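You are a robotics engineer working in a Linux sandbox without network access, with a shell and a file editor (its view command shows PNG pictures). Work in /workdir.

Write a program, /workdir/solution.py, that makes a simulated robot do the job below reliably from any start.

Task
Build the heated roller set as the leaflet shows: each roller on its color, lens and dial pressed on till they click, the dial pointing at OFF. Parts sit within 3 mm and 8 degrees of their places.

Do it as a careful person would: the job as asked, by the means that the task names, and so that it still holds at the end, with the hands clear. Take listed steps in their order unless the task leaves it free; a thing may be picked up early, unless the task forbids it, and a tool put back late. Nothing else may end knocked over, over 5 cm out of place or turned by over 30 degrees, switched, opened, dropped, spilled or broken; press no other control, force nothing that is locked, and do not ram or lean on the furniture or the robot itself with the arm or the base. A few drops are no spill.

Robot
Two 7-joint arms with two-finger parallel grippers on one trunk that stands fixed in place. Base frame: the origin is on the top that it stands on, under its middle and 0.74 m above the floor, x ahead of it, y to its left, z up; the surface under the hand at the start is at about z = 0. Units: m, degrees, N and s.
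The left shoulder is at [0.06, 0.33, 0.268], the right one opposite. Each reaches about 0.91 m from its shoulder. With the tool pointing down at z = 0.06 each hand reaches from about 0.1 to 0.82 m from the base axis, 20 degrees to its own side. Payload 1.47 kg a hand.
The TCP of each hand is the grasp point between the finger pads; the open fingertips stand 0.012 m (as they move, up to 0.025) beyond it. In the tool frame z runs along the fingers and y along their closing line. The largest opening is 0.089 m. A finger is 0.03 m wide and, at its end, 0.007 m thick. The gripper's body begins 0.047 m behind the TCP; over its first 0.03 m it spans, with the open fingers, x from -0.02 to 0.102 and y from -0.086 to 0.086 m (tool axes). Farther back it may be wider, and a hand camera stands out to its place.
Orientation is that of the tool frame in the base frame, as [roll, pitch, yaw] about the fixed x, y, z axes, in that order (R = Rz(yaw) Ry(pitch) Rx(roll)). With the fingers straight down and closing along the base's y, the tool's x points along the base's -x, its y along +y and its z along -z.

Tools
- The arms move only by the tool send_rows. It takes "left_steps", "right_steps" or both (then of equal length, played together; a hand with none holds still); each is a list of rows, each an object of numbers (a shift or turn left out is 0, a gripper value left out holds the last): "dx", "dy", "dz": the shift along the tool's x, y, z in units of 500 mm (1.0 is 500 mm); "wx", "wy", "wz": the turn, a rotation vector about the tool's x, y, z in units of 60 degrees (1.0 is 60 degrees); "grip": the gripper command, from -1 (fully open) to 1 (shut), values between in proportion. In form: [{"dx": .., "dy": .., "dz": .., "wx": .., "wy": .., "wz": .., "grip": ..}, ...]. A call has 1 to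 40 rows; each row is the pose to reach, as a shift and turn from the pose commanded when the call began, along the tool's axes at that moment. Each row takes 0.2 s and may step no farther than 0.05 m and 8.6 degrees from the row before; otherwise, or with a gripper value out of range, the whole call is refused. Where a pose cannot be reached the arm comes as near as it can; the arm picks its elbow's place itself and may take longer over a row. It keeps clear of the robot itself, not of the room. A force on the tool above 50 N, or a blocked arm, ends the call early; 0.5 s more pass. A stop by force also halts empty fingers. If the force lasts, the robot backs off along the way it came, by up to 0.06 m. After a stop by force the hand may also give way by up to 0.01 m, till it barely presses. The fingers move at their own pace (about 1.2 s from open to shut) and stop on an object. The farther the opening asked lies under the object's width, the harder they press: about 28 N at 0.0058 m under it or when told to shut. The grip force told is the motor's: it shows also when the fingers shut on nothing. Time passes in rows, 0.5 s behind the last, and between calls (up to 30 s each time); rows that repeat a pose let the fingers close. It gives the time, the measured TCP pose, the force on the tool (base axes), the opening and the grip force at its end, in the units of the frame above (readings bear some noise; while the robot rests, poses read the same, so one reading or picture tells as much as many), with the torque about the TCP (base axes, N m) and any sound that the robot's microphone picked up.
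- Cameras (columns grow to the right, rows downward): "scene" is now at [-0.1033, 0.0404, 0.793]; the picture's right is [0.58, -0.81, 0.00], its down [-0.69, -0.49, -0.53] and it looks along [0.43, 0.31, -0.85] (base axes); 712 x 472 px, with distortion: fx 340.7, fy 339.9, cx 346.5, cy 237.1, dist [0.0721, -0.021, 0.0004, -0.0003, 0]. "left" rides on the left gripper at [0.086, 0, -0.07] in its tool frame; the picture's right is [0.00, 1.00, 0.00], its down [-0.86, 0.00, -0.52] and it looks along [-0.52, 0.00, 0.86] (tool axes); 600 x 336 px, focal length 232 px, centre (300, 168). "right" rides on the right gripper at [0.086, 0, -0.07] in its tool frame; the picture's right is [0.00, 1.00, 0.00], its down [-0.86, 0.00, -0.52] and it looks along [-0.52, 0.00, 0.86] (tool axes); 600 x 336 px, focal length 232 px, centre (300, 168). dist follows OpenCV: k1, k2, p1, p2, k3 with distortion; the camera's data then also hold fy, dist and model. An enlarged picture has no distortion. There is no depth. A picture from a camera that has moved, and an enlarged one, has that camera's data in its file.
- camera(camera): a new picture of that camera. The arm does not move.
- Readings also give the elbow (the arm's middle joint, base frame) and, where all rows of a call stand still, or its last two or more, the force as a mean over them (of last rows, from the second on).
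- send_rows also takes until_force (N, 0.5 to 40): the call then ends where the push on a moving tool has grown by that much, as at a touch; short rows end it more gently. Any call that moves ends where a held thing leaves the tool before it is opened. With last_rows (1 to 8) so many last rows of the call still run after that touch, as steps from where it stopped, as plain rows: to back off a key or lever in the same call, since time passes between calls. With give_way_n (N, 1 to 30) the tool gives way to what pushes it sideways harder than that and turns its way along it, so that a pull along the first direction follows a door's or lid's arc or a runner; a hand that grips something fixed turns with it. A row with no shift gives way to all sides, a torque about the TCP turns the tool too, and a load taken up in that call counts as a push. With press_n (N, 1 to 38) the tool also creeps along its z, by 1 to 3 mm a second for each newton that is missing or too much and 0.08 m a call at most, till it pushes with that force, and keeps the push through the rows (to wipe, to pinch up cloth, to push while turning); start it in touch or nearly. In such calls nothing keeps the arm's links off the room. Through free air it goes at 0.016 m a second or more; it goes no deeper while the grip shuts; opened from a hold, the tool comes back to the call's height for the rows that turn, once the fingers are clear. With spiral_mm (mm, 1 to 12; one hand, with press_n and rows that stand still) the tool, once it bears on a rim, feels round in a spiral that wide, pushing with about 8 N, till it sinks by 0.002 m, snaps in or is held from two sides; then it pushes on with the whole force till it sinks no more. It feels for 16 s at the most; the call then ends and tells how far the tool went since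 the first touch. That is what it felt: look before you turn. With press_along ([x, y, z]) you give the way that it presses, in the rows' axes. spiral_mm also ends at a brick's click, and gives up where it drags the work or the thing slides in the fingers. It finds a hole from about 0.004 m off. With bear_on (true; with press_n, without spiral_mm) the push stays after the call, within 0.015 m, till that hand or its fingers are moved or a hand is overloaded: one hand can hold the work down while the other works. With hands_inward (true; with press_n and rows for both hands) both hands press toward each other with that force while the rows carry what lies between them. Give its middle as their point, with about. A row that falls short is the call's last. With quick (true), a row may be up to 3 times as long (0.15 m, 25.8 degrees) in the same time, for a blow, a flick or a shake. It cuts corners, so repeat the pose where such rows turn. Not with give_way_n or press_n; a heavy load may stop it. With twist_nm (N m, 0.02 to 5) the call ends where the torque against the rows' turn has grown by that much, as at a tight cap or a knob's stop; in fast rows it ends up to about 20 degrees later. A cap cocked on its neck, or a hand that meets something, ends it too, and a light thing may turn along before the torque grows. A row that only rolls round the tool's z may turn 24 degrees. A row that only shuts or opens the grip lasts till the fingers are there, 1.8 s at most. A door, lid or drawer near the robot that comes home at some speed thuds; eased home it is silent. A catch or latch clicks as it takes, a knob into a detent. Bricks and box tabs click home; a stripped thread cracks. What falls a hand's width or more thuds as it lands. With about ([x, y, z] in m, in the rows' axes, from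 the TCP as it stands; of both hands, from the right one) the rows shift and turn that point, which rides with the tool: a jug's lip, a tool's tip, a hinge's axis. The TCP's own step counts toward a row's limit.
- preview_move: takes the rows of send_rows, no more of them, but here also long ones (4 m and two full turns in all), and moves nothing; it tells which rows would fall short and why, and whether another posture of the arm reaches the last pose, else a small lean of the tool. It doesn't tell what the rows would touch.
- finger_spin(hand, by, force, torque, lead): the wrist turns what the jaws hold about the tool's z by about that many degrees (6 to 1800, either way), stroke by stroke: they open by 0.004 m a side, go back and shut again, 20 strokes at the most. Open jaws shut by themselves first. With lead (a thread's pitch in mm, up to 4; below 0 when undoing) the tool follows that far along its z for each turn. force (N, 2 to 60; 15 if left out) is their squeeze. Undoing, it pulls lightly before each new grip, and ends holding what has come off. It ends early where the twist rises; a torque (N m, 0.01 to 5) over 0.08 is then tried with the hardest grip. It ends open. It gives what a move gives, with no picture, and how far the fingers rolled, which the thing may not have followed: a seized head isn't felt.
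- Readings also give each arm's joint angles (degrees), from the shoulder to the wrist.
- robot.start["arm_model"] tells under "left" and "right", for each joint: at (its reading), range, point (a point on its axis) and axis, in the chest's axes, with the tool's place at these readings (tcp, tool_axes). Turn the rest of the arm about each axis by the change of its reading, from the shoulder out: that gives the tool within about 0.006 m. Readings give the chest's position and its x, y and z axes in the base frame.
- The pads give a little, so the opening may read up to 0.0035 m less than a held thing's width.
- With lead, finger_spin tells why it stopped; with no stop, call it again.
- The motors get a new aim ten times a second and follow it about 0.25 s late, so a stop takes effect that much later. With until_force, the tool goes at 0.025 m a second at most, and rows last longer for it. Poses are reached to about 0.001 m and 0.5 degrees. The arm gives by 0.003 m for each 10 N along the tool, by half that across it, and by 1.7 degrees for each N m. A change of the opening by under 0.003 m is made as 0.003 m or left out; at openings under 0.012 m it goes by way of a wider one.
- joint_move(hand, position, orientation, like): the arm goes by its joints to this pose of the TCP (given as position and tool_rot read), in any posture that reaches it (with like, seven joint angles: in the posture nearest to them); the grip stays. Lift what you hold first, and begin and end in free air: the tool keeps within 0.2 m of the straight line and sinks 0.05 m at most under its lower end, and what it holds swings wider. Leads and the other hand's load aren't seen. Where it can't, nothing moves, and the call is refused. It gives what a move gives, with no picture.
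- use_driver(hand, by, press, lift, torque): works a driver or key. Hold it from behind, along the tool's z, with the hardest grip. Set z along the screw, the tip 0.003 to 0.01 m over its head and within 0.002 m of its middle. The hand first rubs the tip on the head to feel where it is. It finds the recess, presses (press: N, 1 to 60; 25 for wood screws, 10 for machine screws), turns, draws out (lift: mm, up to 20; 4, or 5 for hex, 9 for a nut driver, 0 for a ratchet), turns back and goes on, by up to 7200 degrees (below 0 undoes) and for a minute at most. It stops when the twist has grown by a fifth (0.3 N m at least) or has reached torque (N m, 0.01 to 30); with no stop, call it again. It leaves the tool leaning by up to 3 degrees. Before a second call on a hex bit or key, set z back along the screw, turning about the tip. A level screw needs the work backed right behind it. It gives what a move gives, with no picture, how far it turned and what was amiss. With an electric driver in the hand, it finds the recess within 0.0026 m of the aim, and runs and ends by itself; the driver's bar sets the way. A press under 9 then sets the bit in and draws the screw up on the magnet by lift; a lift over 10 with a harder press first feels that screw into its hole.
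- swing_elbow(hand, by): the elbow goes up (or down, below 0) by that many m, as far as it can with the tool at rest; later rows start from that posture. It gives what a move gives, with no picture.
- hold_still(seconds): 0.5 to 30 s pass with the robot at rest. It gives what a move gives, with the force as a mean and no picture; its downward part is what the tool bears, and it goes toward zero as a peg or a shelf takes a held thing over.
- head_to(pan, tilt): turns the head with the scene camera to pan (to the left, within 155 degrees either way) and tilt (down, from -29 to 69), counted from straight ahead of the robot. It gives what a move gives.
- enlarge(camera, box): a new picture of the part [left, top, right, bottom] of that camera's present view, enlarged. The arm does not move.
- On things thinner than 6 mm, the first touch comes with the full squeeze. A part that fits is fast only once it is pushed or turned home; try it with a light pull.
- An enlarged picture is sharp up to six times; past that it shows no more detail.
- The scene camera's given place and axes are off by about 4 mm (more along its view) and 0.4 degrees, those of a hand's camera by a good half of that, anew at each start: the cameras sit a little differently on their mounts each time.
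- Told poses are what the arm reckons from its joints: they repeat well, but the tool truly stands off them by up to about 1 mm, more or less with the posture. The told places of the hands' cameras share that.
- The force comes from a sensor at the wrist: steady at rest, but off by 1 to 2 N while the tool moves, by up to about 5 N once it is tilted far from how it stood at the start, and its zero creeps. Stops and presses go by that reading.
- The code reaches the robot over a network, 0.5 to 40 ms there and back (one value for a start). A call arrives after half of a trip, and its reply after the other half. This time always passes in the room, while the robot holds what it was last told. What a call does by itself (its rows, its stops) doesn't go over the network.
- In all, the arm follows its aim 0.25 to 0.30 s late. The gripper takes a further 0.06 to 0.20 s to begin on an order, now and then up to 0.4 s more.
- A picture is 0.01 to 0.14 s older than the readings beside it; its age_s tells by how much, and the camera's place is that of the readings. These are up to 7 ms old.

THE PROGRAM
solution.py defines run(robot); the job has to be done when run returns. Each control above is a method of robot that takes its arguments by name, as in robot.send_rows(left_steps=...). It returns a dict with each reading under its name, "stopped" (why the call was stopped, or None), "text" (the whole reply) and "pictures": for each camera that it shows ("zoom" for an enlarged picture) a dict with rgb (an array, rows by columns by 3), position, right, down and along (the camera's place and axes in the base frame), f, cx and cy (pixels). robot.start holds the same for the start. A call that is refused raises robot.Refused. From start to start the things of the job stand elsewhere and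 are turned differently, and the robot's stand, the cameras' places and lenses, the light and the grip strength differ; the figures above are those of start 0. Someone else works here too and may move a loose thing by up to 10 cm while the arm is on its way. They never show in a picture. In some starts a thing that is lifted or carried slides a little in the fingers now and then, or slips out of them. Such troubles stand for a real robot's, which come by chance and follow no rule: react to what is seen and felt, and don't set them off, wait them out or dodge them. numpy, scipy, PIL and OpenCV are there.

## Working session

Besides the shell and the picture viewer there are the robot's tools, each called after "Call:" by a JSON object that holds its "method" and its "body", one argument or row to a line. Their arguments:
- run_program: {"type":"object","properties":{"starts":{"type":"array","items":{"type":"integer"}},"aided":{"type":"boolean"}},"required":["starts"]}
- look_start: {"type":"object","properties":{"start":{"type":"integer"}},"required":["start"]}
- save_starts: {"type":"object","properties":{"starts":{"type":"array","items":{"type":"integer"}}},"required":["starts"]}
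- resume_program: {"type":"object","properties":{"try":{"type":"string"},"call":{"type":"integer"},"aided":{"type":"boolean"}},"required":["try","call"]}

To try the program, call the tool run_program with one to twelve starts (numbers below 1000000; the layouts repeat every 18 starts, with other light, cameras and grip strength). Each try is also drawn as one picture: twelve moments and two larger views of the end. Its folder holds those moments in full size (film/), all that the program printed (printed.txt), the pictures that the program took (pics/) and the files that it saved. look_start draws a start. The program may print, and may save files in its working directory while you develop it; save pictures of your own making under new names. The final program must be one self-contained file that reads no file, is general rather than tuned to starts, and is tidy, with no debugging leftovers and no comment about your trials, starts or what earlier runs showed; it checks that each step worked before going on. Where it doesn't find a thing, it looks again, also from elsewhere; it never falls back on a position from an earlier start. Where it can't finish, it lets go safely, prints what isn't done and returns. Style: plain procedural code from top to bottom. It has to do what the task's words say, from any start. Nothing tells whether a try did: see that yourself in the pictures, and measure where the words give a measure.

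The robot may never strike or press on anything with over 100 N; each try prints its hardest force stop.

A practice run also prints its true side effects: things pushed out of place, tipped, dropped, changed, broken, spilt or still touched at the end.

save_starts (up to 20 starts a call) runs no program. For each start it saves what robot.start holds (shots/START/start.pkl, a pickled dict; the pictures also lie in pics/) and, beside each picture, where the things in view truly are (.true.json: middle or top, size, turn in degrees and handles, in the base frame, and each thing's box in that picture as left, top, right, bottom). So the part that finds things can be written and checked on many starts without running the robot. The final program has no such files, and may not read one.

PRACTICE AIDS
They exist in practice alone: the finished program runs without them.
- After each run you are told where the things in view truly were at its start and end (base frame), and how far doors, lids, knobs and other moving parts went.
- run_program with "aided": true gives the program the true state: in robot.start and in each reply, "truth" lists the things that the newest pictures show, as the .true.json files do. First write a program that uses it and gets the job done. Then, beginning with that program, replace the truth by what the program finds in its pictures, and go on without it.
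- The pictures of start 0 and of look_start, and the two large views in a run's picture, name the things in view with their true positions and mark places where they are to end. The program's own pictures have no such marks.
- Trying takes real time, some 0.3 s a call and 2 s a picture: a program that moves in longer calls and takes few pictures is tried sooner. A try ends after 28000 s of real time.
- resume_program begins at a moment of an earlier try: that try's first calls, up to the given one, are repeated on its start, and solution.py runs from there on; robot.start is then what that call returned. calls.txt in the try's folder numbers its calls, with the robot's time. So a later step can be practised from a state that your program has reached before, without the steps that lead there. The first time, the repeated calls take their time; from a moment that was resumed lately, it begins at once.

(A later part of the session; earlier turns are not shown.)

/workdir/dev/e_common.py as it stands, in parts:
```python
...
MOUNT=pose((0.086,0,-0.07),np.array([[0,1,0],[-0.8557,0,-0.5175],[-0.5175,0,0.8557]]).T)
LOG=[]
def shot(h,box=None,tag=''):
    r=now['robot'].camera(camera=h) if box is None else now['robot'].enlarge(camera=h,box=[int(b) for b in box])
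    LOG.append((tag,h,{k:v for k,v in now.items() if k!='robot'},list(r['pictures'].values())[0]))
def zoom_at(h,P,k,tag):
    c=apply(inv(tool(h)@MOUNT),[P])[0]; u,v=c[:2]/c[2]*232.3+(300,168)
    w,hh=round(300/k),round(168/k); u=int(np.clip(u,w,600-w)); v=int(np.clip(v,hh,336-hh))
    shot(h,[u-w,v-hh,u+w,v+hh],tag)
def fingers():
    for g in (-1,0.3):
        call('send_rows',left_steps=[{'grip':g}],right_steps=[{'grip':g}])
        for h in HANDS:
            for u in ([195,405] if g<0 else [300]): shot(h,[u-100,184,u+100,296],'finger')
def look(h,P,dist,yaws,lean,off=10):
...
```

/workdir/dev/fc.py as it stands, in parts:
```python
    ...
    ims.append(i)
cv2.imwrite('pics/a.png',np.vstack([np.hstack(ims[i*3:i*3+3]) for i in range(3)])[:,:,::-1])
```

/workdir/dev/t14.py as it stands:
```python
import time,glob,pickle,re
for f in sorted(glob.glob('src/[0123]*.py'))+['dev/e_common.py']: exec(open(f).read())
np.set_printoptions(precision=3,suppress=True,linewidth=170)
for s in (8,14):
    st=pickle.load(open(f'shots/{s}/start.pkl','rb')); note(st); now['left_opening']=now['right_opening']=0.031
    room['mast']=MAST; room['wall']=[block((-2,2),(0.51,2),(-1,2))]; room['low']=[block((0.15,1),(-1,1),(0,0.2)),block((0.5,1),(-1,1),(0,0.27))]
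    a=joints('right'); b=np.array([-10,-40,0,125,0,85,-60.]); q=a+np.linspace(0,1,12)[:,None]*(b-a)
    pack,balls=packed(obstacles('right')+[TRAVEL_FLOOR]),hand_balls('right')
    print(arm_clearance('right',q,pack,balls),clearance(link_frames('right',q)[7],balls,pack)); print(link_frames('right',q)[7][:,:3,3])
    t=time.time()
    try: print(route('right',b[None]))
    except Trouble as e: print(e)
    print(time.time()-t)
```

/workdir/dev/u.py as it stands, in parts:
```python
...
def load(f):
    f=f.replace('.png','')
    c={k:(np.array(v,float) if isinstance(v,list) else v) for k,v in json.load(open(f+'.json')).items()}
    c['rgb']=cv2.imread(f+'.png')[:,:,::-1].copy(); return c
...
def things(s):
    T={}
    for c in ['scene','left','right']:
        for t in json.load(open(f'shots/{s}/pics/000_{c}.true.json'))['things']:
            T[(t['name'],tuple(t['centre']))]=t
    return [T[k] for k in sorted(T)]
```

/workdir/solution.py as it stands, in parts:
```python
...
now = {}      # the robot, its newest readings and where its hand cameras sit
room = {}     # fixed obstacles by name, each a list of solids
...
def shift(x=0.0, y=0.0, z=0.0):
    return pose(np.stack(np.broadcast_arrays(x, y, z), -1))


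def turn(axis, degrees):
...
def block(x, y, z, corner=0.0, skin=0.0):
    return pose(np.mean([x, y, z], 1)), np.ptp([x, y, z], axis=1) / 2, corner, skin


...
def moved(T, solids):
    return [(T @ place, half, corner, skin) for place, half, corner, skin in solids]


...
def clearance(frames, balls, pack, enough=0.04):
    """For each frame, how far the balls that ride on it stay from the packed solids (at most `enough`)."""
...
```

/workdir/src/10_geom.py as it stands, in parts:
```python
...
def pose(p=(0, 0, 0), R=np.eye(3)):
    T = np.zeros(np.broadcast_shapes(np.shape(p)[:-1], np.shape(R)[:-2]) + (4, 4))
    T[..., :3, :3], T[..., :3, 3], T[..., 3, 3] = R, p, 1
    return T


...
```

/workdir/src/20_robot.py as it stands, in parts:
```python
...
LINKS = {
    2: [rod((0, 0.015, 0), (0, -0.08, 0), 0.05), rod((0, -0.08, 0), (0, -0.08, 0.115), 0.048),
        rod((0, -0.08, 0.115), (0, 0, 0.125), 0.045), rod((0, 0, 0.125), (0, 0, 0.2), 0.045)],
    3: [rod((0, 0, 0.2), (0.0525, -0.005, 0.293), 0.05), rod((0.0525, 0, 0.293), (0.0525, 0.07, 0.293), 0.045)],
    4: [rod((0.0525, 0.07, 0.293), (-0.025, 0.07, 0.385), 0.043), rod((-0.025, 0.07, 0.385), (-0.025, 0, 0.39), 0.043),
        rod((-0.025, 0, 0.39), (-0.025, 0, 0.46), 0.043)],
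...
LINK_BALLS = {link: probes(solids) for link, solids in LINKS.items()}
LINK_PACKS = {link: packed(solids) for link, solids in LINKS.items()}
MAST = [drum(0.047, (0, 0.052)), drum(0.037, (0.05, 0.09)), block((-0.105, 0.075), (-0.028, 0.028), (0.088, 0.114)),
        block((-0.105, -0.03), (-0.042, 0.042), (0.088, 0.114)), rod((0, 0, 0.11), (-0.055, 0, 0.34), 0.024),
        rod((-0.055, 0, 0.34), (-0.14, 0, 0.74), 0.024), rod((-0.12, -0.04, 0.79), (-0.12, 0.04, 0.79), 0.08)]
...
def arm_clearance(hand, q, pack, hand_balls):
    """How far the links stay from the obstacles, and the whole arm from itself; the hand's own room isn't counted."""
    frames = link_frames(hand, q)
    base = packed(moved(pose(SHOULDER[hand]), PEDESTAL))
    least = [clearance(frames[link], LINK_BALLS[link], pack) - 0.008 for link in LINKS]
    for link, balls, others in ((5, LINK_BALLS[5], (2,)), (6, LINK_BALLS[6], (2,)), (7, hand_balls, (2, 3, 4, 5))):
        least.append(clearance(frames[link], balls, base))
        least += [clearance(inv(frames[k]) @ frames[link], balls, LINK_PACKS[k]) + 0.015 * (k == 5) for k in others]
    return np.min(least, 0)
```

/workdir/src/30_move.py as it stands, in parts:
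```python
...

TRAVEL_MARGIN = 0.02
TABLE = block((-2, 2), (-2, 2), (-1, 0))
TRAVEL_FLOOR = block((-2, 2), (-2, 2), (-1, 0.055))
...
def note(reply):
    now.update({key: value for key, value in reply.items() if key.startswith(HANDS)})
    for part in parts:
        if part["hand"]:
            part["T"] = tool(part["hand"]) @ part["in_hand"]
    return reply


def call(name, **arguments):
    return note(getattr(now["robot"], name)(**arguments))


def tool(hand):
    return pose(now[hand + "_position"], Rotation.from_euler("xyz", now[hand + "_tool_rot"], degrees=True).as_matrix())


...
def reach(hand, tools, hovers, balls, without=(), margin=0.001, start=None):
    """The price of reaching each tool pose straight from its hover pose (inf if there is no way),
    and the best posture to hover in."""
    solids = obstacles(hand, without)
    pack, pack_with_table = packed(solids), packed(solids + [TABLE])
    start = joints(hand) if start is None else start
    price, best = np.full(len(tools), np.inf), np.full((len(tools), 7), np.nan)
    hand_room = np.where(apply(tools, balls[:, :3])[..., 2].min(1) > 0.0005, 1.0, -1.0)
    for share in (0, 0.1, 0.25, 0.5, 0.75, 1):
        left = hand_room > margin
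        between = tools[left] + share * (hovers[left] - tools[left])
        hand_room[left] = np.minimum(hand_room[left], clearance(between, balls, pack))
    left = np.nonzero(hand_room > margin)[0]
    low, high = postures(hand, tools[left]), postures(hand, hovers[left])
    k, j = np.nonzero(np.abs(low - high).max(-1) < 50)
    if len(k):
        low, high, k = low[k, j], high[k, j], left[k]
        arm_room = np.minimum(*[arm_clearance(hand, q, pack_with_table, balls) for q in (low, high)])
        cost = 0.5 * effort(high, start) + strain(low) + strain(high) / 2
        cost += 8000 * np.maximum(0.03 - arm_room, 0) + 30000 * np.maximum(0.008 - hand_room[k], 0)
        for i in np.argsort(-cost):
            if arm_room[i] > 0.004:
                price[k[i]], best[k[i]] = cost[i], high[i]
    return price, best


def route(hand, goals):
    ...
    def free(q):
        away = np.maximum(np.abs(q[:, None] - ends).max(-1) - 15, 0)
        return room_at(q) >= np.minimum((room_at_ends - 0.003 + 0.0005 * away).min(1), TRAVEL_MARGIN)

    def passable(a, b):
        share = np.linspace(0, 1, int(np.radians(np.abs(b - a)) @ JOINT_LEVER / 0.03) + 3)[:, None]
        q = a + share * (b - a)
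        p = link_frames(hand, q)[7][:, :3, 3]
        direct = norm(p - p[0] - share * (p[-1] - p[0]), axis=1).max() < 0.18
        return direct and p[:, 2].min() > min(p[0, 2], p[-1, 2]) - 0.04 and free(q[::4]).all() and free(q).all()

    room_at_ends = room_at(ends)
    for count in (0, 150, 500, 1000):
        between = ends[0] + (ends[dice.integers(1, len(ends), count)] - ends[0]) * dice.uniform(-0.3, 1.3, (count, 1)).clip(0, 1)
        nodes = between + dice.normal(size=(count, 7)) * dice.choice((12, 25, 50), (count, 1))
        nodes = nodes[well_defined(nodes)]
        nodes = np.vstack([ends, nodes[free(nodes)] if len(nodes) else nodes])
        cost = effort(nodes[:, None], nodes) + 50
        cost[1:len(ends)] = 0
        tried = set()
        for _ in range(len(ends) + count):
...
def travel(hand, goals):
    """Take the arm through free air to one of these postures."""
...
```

```bash
cd /workdir; python3 - <<'EOF'
s=open('src/20_robot.py').read()
s=s.replace('''    least = [clearance(frames[link], LINK_BALLS[link], pack) - 0.008 for link in LINKS]
    for link, balls, others in ((5, LINK_BALLS[5], (2,)), (6, LINK_BALLS[6], (2,)), (7, hand_balls, (2, 3, 4, 5))):
        least.append(clearance(frames[link], balls, base))
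        least += [clearance(inv(frames[k]) @ frames[link], balls, LINK_PACKS[k]) + 0.015 * (k == 5) for k in others]
    return np.min(least, 0)
''','''    around = [clearance(frames[link], LINK_BALLS[link], pack) for link in LINKS]
    within = []
    for link, balls, others in ((5, LINK_BALLS[5], (2,)), (6, LINK_BALLS[6], (2,)), (7, hand_balls, (2, 3, 4, 5))):
        within.append(clearance(frames[link], balls, base))
        within += [clearance(inv(frames[k]) @ frames[link], balls, LINK_PACKS[k]) + 0.01 * (k == 5) for k in others]
    return np.minimum(np.min(around, 0) - 0.005, np.min(within, 0) + 0.008)
''')
open('src/20_robot.py','w').write(s)
s=open('src/30_move.py').read()
s=s.replace("0.0005 * away).min(1), TRAVEL_MARGIN)","0.0003 * away).min(1), margin)").replace("for count in (0, 150, 500, 1000):","for count, margin in ((0, 0.02), (200, 0.02), (400, 0.014), (900, 0.008)):").replace("TRAVEL_MARGIN = 0.02\n","").replace("arm_room[i] > 0.004","arm_room[i] > 0.01")
open('src/30_move.py','w').write(s)
EOF
python3 dev/t14.py | grep -v '^ \['
cat > dev/e_geo.py <<'EOF'
def tiles(h,tag,k):
    w,hh=600//k,336//k
    for i in range(k):
        for j in range(k):
            if not (j==k-1 and k>2 and i==k//2): shot(h,[i*w,j*hh,i*w+w,j*hh+hh],tag)
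def run(robot):
    now["robot"]=robot; note(robot.start)
    fingers()
    call('send_rows',left_steps=[{'grip':-1}],right_steps=[{'grip':-1}])
    room['mast']=MAST; room['wall']=[block((-2,2),(0.665,2),(-1,2))]
    lf=lambda x,y:moved(shift(x,y,0)@turn('y',25),[block((0,0.1),(-0.22,0.22),(-0.02,0.31))])
    room['low']=[block((0.1,1),(-1,1),(0,0.07)),block((0.29,0.48),(0.13,0.65),(0,0.105))]+lf(0.52,0.35)+lf(0.48,-0.27)
    travel('right',np.array([-10,-40,0,125,0,85,-60.]))
    h='left'
    for yaw,lean in [(180,25),(90,35),(-90,35),(-150,50),(0,5)]:
        if look(h,(0.383,0.262,0.06),0.21,[yaw,yaw+15,yaw-15],lean,off=5): shot(h,tag='heater'); tiles(h,'heater',3)
    for name,P,views in [('cover',(0.407,0.513,0.06),[(180,30),(-100,30),(-140,50),(90,10)]),('deck',(0.139,0.467,0.01),[(0,25),(30,45),(60,10),(-20,55)])]:
        for yaw,lean in views:
            if look(h,P,0.23,[yaw,yaw+15,yaw-15],lean,off=5): shot(h,tag=name); tiles(h,name,2); zoom_at(h,P,4,name)
    for name,P in [('tub',(0.21,0.246,0.02)),('small',(0.266,0.205,0.035)),('dial',(0.247,0.092,0.01)),('lens',(0.215,-0.006,0.007)),('medium',(0.309,-0.015,0.035)),('large',(0.381,-0.015,0.035))]:
        for yaws,lean in [([0,45,90,135,180,-45,-90,-135],10),([-90,-70,-110,-45],55),([0,20,-20,45,180],50)]:
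            if look(h,P,0.21,yaws,lean,off=0): zoom_at(h,P,4 if name in('small','medium','large') else 6,name)
    pickle.dump(LOG,open('log.pkl','wb'))
EOF
cat src/[0123]*.py dev/e_common.py dev/e_geo.py > solution.py; python3 -c "
import sys,json; sys.path.insert(0,'dev')
from u import *
for s in range(36):
    for t in things(s):
        if 'leaf' in t['name']: print(s,t)
" | cut -c1-200 | head -20
```

```text
[0.014 0.014 0.015 0.016 0.018 0.022 0.027 0.033 0.035 0.035 0.035 0.035] [0.04 0.04 0.04 0.04 0.04 0.04 0.04 0.04 0.04 0.04 0.04 0.04]
[[ 0.432 -0.165  0.293]
[[-10. -40.   0. 125.   0.  85. -60.]]
0.010030269622802734
[0.014 0.014 0.015 0.017 0.019 0.023 0.028 0.034 0.035 0.035 0.035 0.035] [0.04 0.04 0.04 0.04 0.04 0.04 0.04 0.04 0.04 0.04 0.04 0.04]
[[ 0.436 -0.155  0.287]
[[-10. -40.   0. 125.   0.  85. -60.]]
0.009590864181518555
5 {'name': 'roller set leaflet', 'centre': [0.624, 0.262, 0.133], 'size': [0.42, 0.193, 0.265], 'yaw': -87.0, 'tilt': 0, 'foot_top_z': [0.0, 0.265], 'box': [324, 122, 600, 329]}
10 {'name': 'roller set leaflet', 'centre': [0.655, 0.307, 0.133], 'size': [0.42, 0.193, 0.265], 'yaw': -93.0, 'tilt': 0, 'foot_top_z': [0.0, 0.265], 'box': [364, 177, 600, 336]}
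13 {'name': 'roller set leaflet', 'centre': [0.586, 0.3, 0.133], 'size': [0.42, 0.193, 0.265], 'yaw': -90.0, 'tilt': 0, 'foot_top_z': [0.0, 0.265], 'box': [326, 121, 600, 336]}
16 {'name': 'roller set leaflet', 'centre': [0.635, 0.199, 0.133], 'size': [0.42, 0.193, 0.265], 'yaw': -88.0, 'tilt': 0, 'foot_top_z': [0.0, 0.265], 'box': [264, 156, 555, 336]}
24 {'name': 'roller set leaflet', 'centre': [0.654, 0.335, 0.133], 'size': [0.42, 0.193, 0.265], 'yaw': -91.0, 'tilt': 0, 'foot_top_z': [0.0, 0.265], 'box': [360, 134, 600, 320]}
30 {'name': 'roller set leaflet', 'centre': [0.551, 0.313, 0.133], 'size': [0.42, 0.193, 0.265], 'yaw': -86.0, 'tilt': 0, 'foot_top_z': [0.0, 0.265], 'box': [323, 114, 600, 326]}
35 {'name': 'roller set leaflet', 'centre': [0.631, 0.388, 0.133], 'size': [0.42, 0.193, 0.265], 'yaw': -91.0, 'tilt': 0, 'foot_top_z': [0.0, 0.265], 'box': [358, 125, 600, 318]}
```

Call:
{"method": "run_program", "body": {
  "starts": [0,18]
}}

```text
start 0: the program ran to its end; ended at 109 s after 172 calls; force stops 0; side effects: none; picture: runs/014_start0/film.png
truly, at the start (base frame, m): roller heater middle [0.383, 0.262, 0.05], turned -90.0 degrees; roller deck middle [0.139, 0.467, 0.017], turned -176.0 degrees; large roller middle [0.381, -0.015, 0.031], turned -90.0 degrees; large roller middle [0.565, 0.073, 0.031], turned -96.0 degrees; medium roller middle [0.309, -0.015, 0.031], turned -90.0 degrees; small roller middle [0.453, 0.109, 0.031], turned -90.0 degrees; small roller middle [0.309, 0.047, 0.031], turned -90.0 degrees; small roller middle [0.381, 0.109, 0.031], turned -90.0 degrees; small roller middle [0.266, 0.205, 0.031], turned -64.0 degrees; medium roller middle [0.329, 0.108, 0.031], turned 94.0 degrees; large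 roller middle [0.475, 0.051, 0.031], turned -87.0 degrees; large roller middle [0.42, 0.036, 0.031], turned -89.0 degrees; pin tub middle [0.21, 0.246, 0.018], turned 66.0 degrees; roller cover middle [0.407, 0.513, 0.05], turned -92.0 degrees; heat dial middle [0.247, 0.092, 0.009], turned 108.0 degrees; lamp lens middle [0.215, -0.006, 0.007], turned 56.0 degrees
truly, at the end (base frame, m): roller heater middle [0.383, 0.262, 0.05], turned -90.0 degrees; roller deck middle [0.139, 0.467, 0.017], turned -176.0 degrees; large roller middle [0.381, -0.015, 0.031], turned -90.0 degrees; large roller middle [0.565, 0.073, 0.031], turned -96.0 degrees; medium roller middle [0.309, -0.015, 0.031], turned -90.0 degrees; small roller middle [0.453, 0.109, 0.031], turned -90.0 degrees; small roller middle [0.309, 0.047, 0.031], turned -90.0 degrees; small roller middle [0.381, 0.109, 0.031], turned -90.0 degrees; small roller middle [0.266, 0.205, 0.031], turned -64.0 degrees; medium roller middle [0.329, 0.108, 0.031], turned 94.0 degrees; large roller middle [0.475, 0.051, 0.031], turned -87.0 degrees; large roller middle [0.42, 0.036, 0.031], turned -89.0 degrees; pin tub middle [0.21, 0.246, 0.018], turned 66.0 degrees; roller cover middle [0.407, 0.513, 0.05], turned -92.0 degrees; heat dial middle [0.247, 0.092, 0.009], turned 108.0 degrees; lamp lens middle [0.215, -0.006, 0.007], turned 56.0 degrees
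look [0.38 0.26 0.06] 165 81 [-46.6 -40.8  53.  146.4  34.2  66.6 147.7]
look [0.38 0.26 0.06] 105 50 [ -2.8 -28.6   5.5 153.4  14.1  53.4  98.9]
look [0.38 0.26 0.06] -75 88 [ 18.5 -17.2   1.2 142.8  -7.9  59.6 -51. ]
look [0.38 0.26 0.06] -135 68 [ 35.5 -32.7  -0.9 160.2 -30.7  52.3 -81.4]
look [0.38 0.26 0.06] -15 159 [ 12.9 -52.1  -3.  173.8  -1.3  37.   -3.6]
look [0.41 0.51 0.06] 165 89 [-21.9 -18.3  -9.3 141.7  -0.2  53.7 134.1]
look [0.41 0.51 0.06] -85 128 [ -19.7  -15.2   -2.7  138.7   -5.3   55.4 -104.5]
look [0.41 0.51 0.06] -125 89 [ -15.9  -37.7   -0.2  164.7  -25.2   36.5 -122.8]
look [0.41 0.51 0.06] 75 115 [-31.2 -22.8  11.6 147.9 -12.1  45.6  62.5]
look [0.14 0.47 0.01] 15 212 [-29.  -79.4 -29.9 175.8 -29.2  82.  -16.1]
look [0.14 0.47 0.01] 45 57 [-56.6 -27.9   3.3 157.6  -1.3  68.9  -8.2]
no view (0.139, 0.467, 0.01) [60, 75, 45] 10
look [0.14 0.47 0.01] -5 38 [-39.  -23.6  14.6 157.7  -9.5  70.2 -26.8]
look [0.21 0.25 0.02] 180 138 [  51.1  -38.5  -32.9  161.7  -10.8   71.9 -147.5]
look [0.21 0.25 0.02] -90 104 [ 49.4 -25.1   8.1 160.6 -10.4  64.5 -27.7]
no view (0.21, 0.246, 0.02) [0, 20, -20, 45, 180] 50
look [0.27 0.2  0.04] -135 93 [  22.7  -31.   -10.6  159.3   14.2   63.  -128.5]
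no view (0.266, 0.205, 0.035) [-90, -70, -110, -45] 55
look [0.27 0.2  0.04] 180 279 [ 79.8 -27.   -6.1 162.5 148.8 -43.5  96.8]
look [0.25 0.09 0.01] 45 133 [ 68.  -15.8  -0.7 152.6 -24.3  54.3 128.5]
no view (0.247, 0.092, 0.01) [-90, -70, -110, -45] 55
look [0.25 0.09 0.01] 45 67 [ 28.1 -17.5   2.5 156.9  25.7  48.3  56.9]
look [ 0.22 -0.01  0.01] 0 69 [ 30.1 -18.4  47.9 153.6 -12.6  34.8  87.2]
no view (0.215, -0.006, 0.007) [-90, -70, -110, -45] 55
look [ 0.22 -0.01  0.01] -20 71 [  4.4  17.1  52.2 124.3  -2.7  60.3  38.8]
look [ 0.31 -0.02  0.04] 0 66 [  4.7 -17.   58.5 145.8  -7.4  33.7  69.1]
look [ 0.31 -0.02  0.04] -45 61 [42.6 29.5 11.2 93.  -2.  81.6  9.4]
look [ 0.31 -0.02  0.04] -20 25 [ 50.1  19.9  -4.1 105.9  10.   71.7  21.4]
look [ 0.38 -0.02  0.04] 90 79 [ 62.8  21.4  -9.8 102.3  -9.4  74.1 147. ]
look [ 0.38 -0.02  0.04] -45 86 [42.6 38.8  5.7 77.5 -2.4 87.6  3.4]
look [ 0.38 -0.02  0.04] 0 30 [34.7 25.1  3.3 98.7 10.6 71.5 33.1]

start 18: the program ran to its end; ended at 109 s after 172 calls; force stops 0; side effects: none; picture: runs/014_start18/film.png
truly, at the start (base frame, m): roller heater middle [0.383, 0.262, 0.05], turned -90.0 degrees; roller deck middle [0.139, 0.467, 0.017], turned -176.0 degrees; large roller middle [0.381, -0.015, 0.031], turned -90.0 degrees; large roller middle [0.565, 0.073, 0.031], turned -96.0 degrees; medium roller middle [0.309, -0.015, 0.031], turned -90.0 degrees; small roller middle [0.453, 0.109, 0.031], turned -90.0 degrees; small roller middle [0.309, 0.047, 0.031], turned -90.0 degrees; small roller middle [0.381, 0.109, 0.031], turned -90.0 degrees; small roller middle [0.266, 0.205, 0.031], turned -64.0 degrees; medium roller middle [0.329, 0.108, 0.031], turned 94.0 degrees; large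 roller middle [0.475, 0.051, 0.031], turned -87.0 degrees; large roller middle [0.42, 0.036, 0.031], turned -89.0 degrees; roller cover middle [0.407, 0.513, 0.05], turned -92.0 degrees; heat dial middle [0.247, 0.092, 0.009], turned 108.0 degrees; lamp lens middle [0.215, -0.006, 0.007], turned 56.0 degrees; face plate middle [0.405, -0.127, 0.011], turned -90.0 degrees
truly, at the end (base frame, m): roller heater middle [0.383, 0.262, 0.05], turned -90.0 degrees; roller deck middle [0.139, 0.467, 0.017], turned -176.0 degrees; large roller middle [0.381, -0.015, 0.031], turned -90.0 degrees; large roller middle [0.565, 0.073, 0.031], turned -96.0 degrees; medium roller middle [0.309, -0.015, 0.031], turned -90.0 degrees; small roller middle [0.453, 0.109, 0.031], turned -90.0 degrees; small roller middle [0.309, 0.047, 0.031], turned -90.0 degrees; small roller middle [0.381, 0.109, 0.031], turned -90.0 degrees; small roller middle [0.266, 0.205, 0.031], turned -64.0 degrees; medium roller middle [0.329, 0.108, 0.031], turned 94.0 degrees; large roller middle [0.475, 0.051, 0.031], turned -87.0 degrees; large roller middle [0.42, 0.036, 0.031], turned -89.0 degrees; pin tub middle [0.21, 0.246, 0.018], turned 66.0 degrees; roller cover middle [0.407, 0.513, 0.05], turned -92.0 degrees; heat dial middle [0.247, 0.092, 0.009], turned 108.0 degrees; lamp lens middle [0.215, -0.006, 0.007], turned 56.0 degrees
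look [0.38 0.26 0.06] 165 76 [-46.7 -40.7  53.  146.3  34.3  66.6 147.9]
look [0.38 0.26 0.06] 105 51 [ -3.4 -28.7   6.3 153.4  14.3  53.3  99. ]
look [0.38 0.26 0.06] -75 88 [ 18.3 -17.3   1.4 142.8  -7.9  59.7 -50.9]
look [0.38 0.26 0.06] -135 68 [ 35.5 -32.6  -0.9 160.1 -30.8  52.3 -81. ]
look [0.38 0.26 0.06] -15 158 [ 13.  -52.   -3.  173.7  -1.3  37.1  -3.7]
look [0.41 0.51 0.06] 165 89 [-21.7 -18.5  -9.6 141.8  -0.3  53.5 134.1]
look [0.41 0.51 0.06] -85 128 [ -20.5  -15.1   -2.   138.6   -5.1   55.5 -104.3]
look [0.41 0.51 0.06] -125 89 [ -16.4  -37.5    0.4  164.7  -24.7   36.4 -123.2]
look [0.41 0.51 0.06] 75 115 [-31.8 -22.5  12.4 147.5 -12.   46.   62.6]
look [0.14 0.47 0.01] 15 213 [-28.7 -79.3 -30.2 175.6 -29.3  82.1 -16. ]
look [0.14 0.47 0.01] 45 57 [-56.5 -28.    3.4 157.7  -1.6  68.9  -7.9]
no view (0.139, 0.467, 0.01) [60, 75, 45] 10
look [0.14 0.47 0.01] -5 39 [-39.  -23.2  14.7 157.5  -9.7  70.3 -26.3]
look [0.21 0.25 0.02] 180 138 [  50.9  -38.7  -32.9  161.8  -10.7   71.8 -147.3]
look [0.21 0.25 0.02] -90 104 [ 49.  -24.7   8.8 160.4 -10.4  64.6 -27.5]
no view (0.21, 0.246, 0.02) [0, 20, -20, 45, 180] 50
look [0.27 0.2  0.04] -135 93 [  22.8  -31.   -10.7  159.3   14.1   63.2 -128.6]
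no view (0.266, 0.205, 0.035) [-90, -70, -110, -45] 55
look [0.27 0.2  0.04] 180 279 [ 79.6 -26.6  -5.9 162.4 148.9 -43.3  96.7]
look [0.25 0.09 0.01] 45 133 [ 68.9 -16.   -1.5 152.7 -24.7  54.5 129. ]
no view (0.247, 0.092, 0.01) [-90, -70, -110, -45] 55
look [0.25 0.09 0.01] 45 67 [ 28.5 -17.4   2.  156.8  25.4  48.3  56.9]
look [ 0.22 -0.01  0.01] 0 69 [ 30.2 -18.4  47.8 153.5 -12.8  34.9  87.5]
no view (0.215, -0.006, 0.007) [-90, -70, -110, -45] 55
look [ 0.22 -0.01  0.01] -20 71 [  4.   17.1  52.7 124.6  -3.   60.1  39. ]
look [ 0.31 -0.02  0.04] 0 66 [  4.4 -17.2  58.9 145.9  -7.5  33.7  69.4]
look [ 0.31 -0.02  0.04] -45 62 [42.7 29.5 11.  93.1 -2.  81.7  9.3]
look [ 0.31 -0.02  0.04] -20 25 [ 50.4  19.9  -4.5 105.9  10.3  71.7  21. ]
look [ 0.38 -0.02  0.04] 90 79 [ 63.6  21.  -10.9 102.9  -9.   73.4 146.6]
look [ 0.38 -0.02  0.04] -45 86 [44.2 38.7  3.3 77.4 -1.1 87.7  2.6]
look [ 0.38 -0.02  0.04] 0 31 [34.7 25.3  3.5 98.4 10.2 71.8 33.3]
```

```bash
cd /workdir; cat > dev/show.py <<'EOF'
import pickle,numpy as np,cv2,sys
L=pickle.load(open(sys.argv[1],'rb')); cols=int(sys.argv[2]); idx=[int(a) for a in sys.argv[3:]]
if not idx: print([(i,l[0]) for i,l in enumerate(L)]); sys.exit()
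ims=[]
for i in idx:
    im=np.zeros((336,600,3),np.uint8); r=L[i][3]['rgb'][:336,:600]; im[:r.shape[0],:r.shape[1]]=r; cv2.putText(im,str(i),(3,14),0,0.5,(255,255,0),1); ims.append(im)
while len(ims)%cols: ims.append(ims[0]*0)
cv2.imwrite('pics/a.png',np.vstack([np.hstack(ims[r:r+cols]) for r in range(0,len(ims),cols)])[:,:,::-1])
EOF
python3 dev/show.py runs/014_start18/log.pkl 3 | tr -d "(',)"; python3 dev/show.py runs/014_start18/log.pkl 3 34 37 40 35 38 42 36 39 33 16 19 22
```

```text
[0 finger 1 finger 2 finger 3 finger 4 finger 5 finger 6 heater 7 heater 8 heater 9 heater 10 heater 11 heater 12 heater 13 heater 14 heater 15 heater 16 heater 17 heater 18 heater 19 heater 20 heater 21 heater 22 heater 23 heater 24 heater 25 heater 26 heater 27 heater 28 heater 29 heater 30 heater 31 heater 32 heater 33 heater 34 heater 35 heater 36 heater 37 heater 38 heater 39 heater 40 heater 41 heater 42 heater 43 heater 44 heater 45 heater 46 heater 47 heater 48 heater 49 heater 50 heater 51 cover 52 cover 53 cover 54 cover 55 cover 56 cover 57 cover 58 cover 59 cover 60 cover 61 cover 62 cover 63 cover 64 cover 65 cover 66 cover 67 cover 68 cover 69 cover 70 cover 71 cover 72 cover 73 cover 74 cover 75 deck 76 deck 77 deck 78 deck 79 deck 80 deck 81 deck 82 deck 83 deck 84 deck 85 deck 86 deck 87 deck 88 deck 89 deck 90 deck 91 deck 92 deck 93 tub 94 tub 95 small 96 small 97 dial 98 dial 99 lens 100 lens 101 medium 102 medium 103 medium 104 large 105 large 106 large]
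```

View /workdir/pics/a.png

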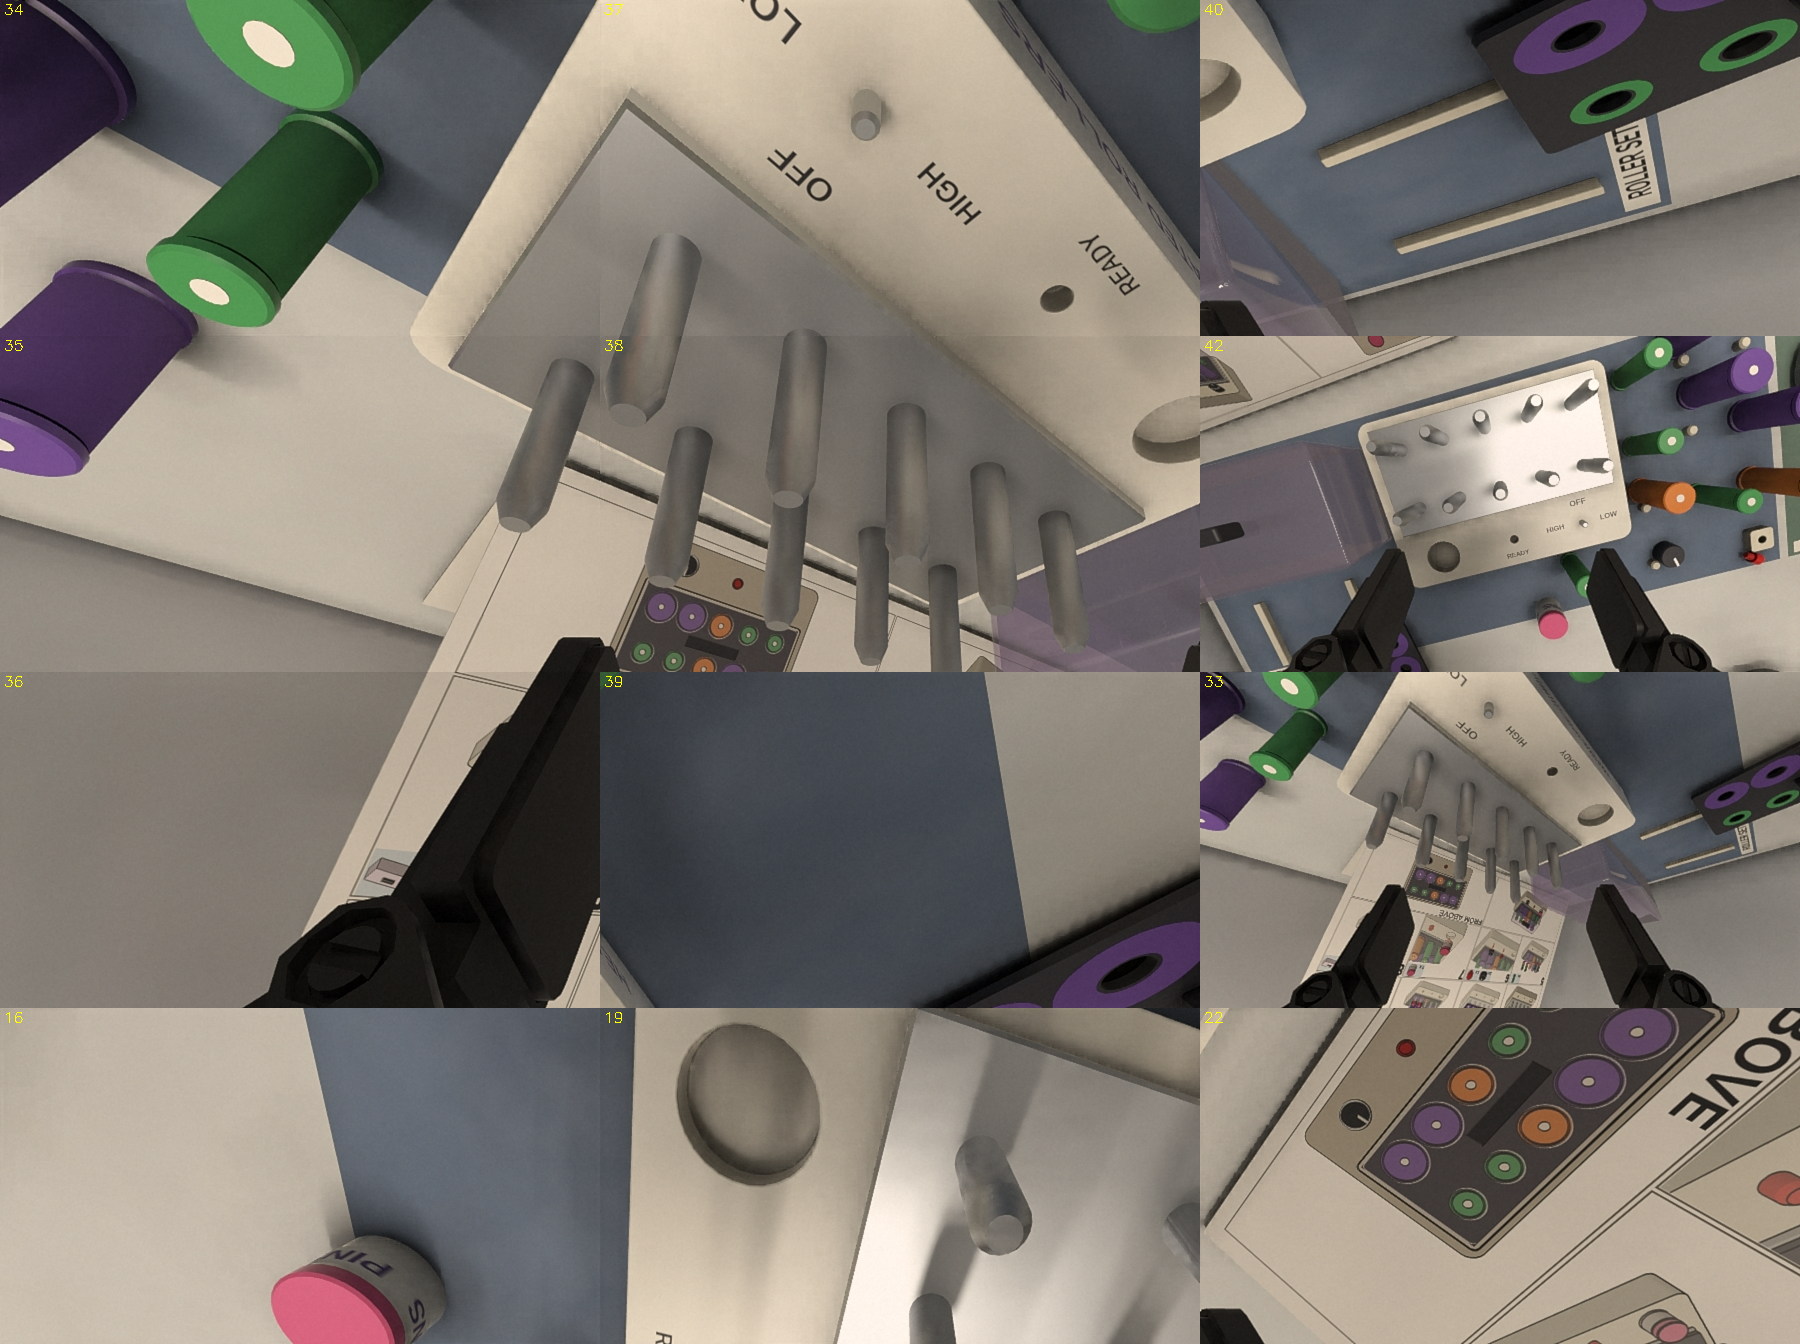

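```bash
cd /workdir; python3 dev/show.py runs/014_start18/log.pkl 3 93 94 95 96 98 100 102 103 106 86 92 80; cp pics/a.png pics/b.png; python3 dev/show.py runs/014_start18/log.pkl 3 51 56 57 62 63 68 69 74 64 58 60 66; cat > dev/t15.py <<'EOF'
import time,glob,pickle,re
for f in sorted(glob.glob('src/[0123]*.py'))+['dev/e_common.py']: exec(open(f).read())
np.set_printoptions(precision=3,suppress=True,linewidth=170)
for s in (18,):
    L=pickle.load(open(f'runs/014_start{s}/log.pkl','rb')); last=None
    print({k:v for k,v in L[10][3].items() if k!='rgb'})
    for tag,h,S,c in L:
        now.update(S); T=tool(h)
        if last is not None and np.allclose(T,last,atol=1e-3): continue
        last=T
        C=pose(c['position'],np.array([c['right'],c['down'],c['along']]).T)
        E=inv(T)@C@inv(MOUNT); M=inv(T)@C
        print(tag,h,(M[:3,3]-MOUNT[:3,3])*1e3,T[:3,:3]@(M[:3,3]-MOUNT[:3,3])*1e3,Rotation.from_matrix(E[:3,:3]).as_rotvec(degrees=True))
EOF
python3 dev/t15.py
```

```text
{'position': array([0.297, 0.284, 0.251]), 'right': array([ 0.255,  0.967, -0.001]), 'down': array([ 0.837, -0.22 ,  0.5  ]), 'along': array([ 0.483, -0.128, -0.866]), 'f': 696.8, 'cx': 300.0, 'cy': 504.0, 'age_s': 0.105}
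finger left [ 0.401 -0.449  0.2  ] [-0.4  -0.45 -0.2 ] [-0.058 -0.029  0.099]
finger right [-0.299 -0.001 -0.2  ] [0.299 0.    0.2  ] [0.024 0.005 0.08 ]
finger left [ 0.401 -0.349  0.2  ] [-0.4  -0.35 -0.2 ] [-0.063 -0.033  0.097]
finger right [-0.299 -0.001 -0.3  ] [0.299 0.    0.3  ] [0.025 0.008 0.075]
heater left [ 0.508 -0.719  0.398] [-0.682 -0.565 -0.386] [-0.04  -0.053  0.069]
heater left [-0.576 -1.197 -0.094] [-1.009 -0.849  0.181] [-0.041  0.089  0.078]
heater left [ 0.137  1.003 -0.103] [-0.929 -0.408  0.081] [0.075 0.001 0.008]
heater left [ 0.541 -0.101 -0.302] [-0.363 -0.508  0.058] [-0.012 -0.04  -0.001]
heater left [-1.29   0.56  -0.112] [-1.347 -0.215 -0.362] [0.041 0.014 0.036]
cover left [ 0.479 -0.686  0.094] [-0.635 -0.538 -0.13 ] [0.003 0.004 0.063]
cover left [ 0.212  1.055 -0.225] [-1.03  -0.322  0.212] [0.1   0.044 0.014]
cover left [ 0.994  0.46  -0.284] [-0.965 -0.574 -0.142] [ 0.054 -0.044  0.08 ]
cover left [-1.036 -0.781 -0.188] [-1.028 -0.808 -0.103] [-0.028  0.113  0.004]
deck left [-1.459  0.19  -0.09 ] [-1.361 -0.561  0.063] [0.035 0.092 0.049]
deck left [-1.101 -0.256  0.345] [-0.997 -0.635  0.032] [-0.001  0.088  0.052]
deck left [-0.965  0.145  0.467] [-1.078 -0.052  0.061] [ 0.053  0.119 -0.026]
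tub left [ 0.375 -0.525  0.324] [-0.466 -0.526 -0.166] [-0.051 -0.038 -0.009]
tub left [ 0.135  0.887 -0.094] [-0.887 -0.164  0.031] [0.075 0.019 0.063]
small left [0.54  0.334 0.384] [-0.69  -0.217 -0.162] [ 0.018 -0.033  0.019]
small left [ 0.734 -0.703 -0.411] [-0.83 -0.7   0.15] [ 0.001 -0.013  0.052]
dial left [-1.27  -0.26  -0.426] [-1.128 -0.764 -0.062] [-0.011  0.056  0.06 ]
dial left [-1.124 -0.199  0.519] [-1.012 -0.729 -0.132] [-0.022  0.073  0.013]
lens left [-1.341  0.786 -0.139] [-1.298 -0.791 -0.358] [0.006 0.1   0.033]
lens left [-0.872  0.786  0.388] [-1.163 -0.41  -0.094] [0.042 0.054 0.038]
medium left [-1.24   0.61  -0.306] [-1.265 -0.614 -0.162] [0.062 0.042 0.056]
medium left [-0.472  1.034  0.161] [-1.082 -0.382  0.044] [ 0.127 -0.011  0.065]
medium left [-0.875  0.799 -0.028] [-1.043 -0.468  0.313] [0.012 0.039 0.036]
large left [-0.584 -0.991 -0.358] [-0.993 -0.67   0.126] [-0.053  0.034  0.008]
large left [-0.284  0.803  0.158] [-0.796 -0.341 -0.029] [ 0.095 -0.02   0.004]
large left [-1.278  0.478  0.485] [-1.368 -0.471 -0.05 ] [ 0.02   0.082 -0.001]
```

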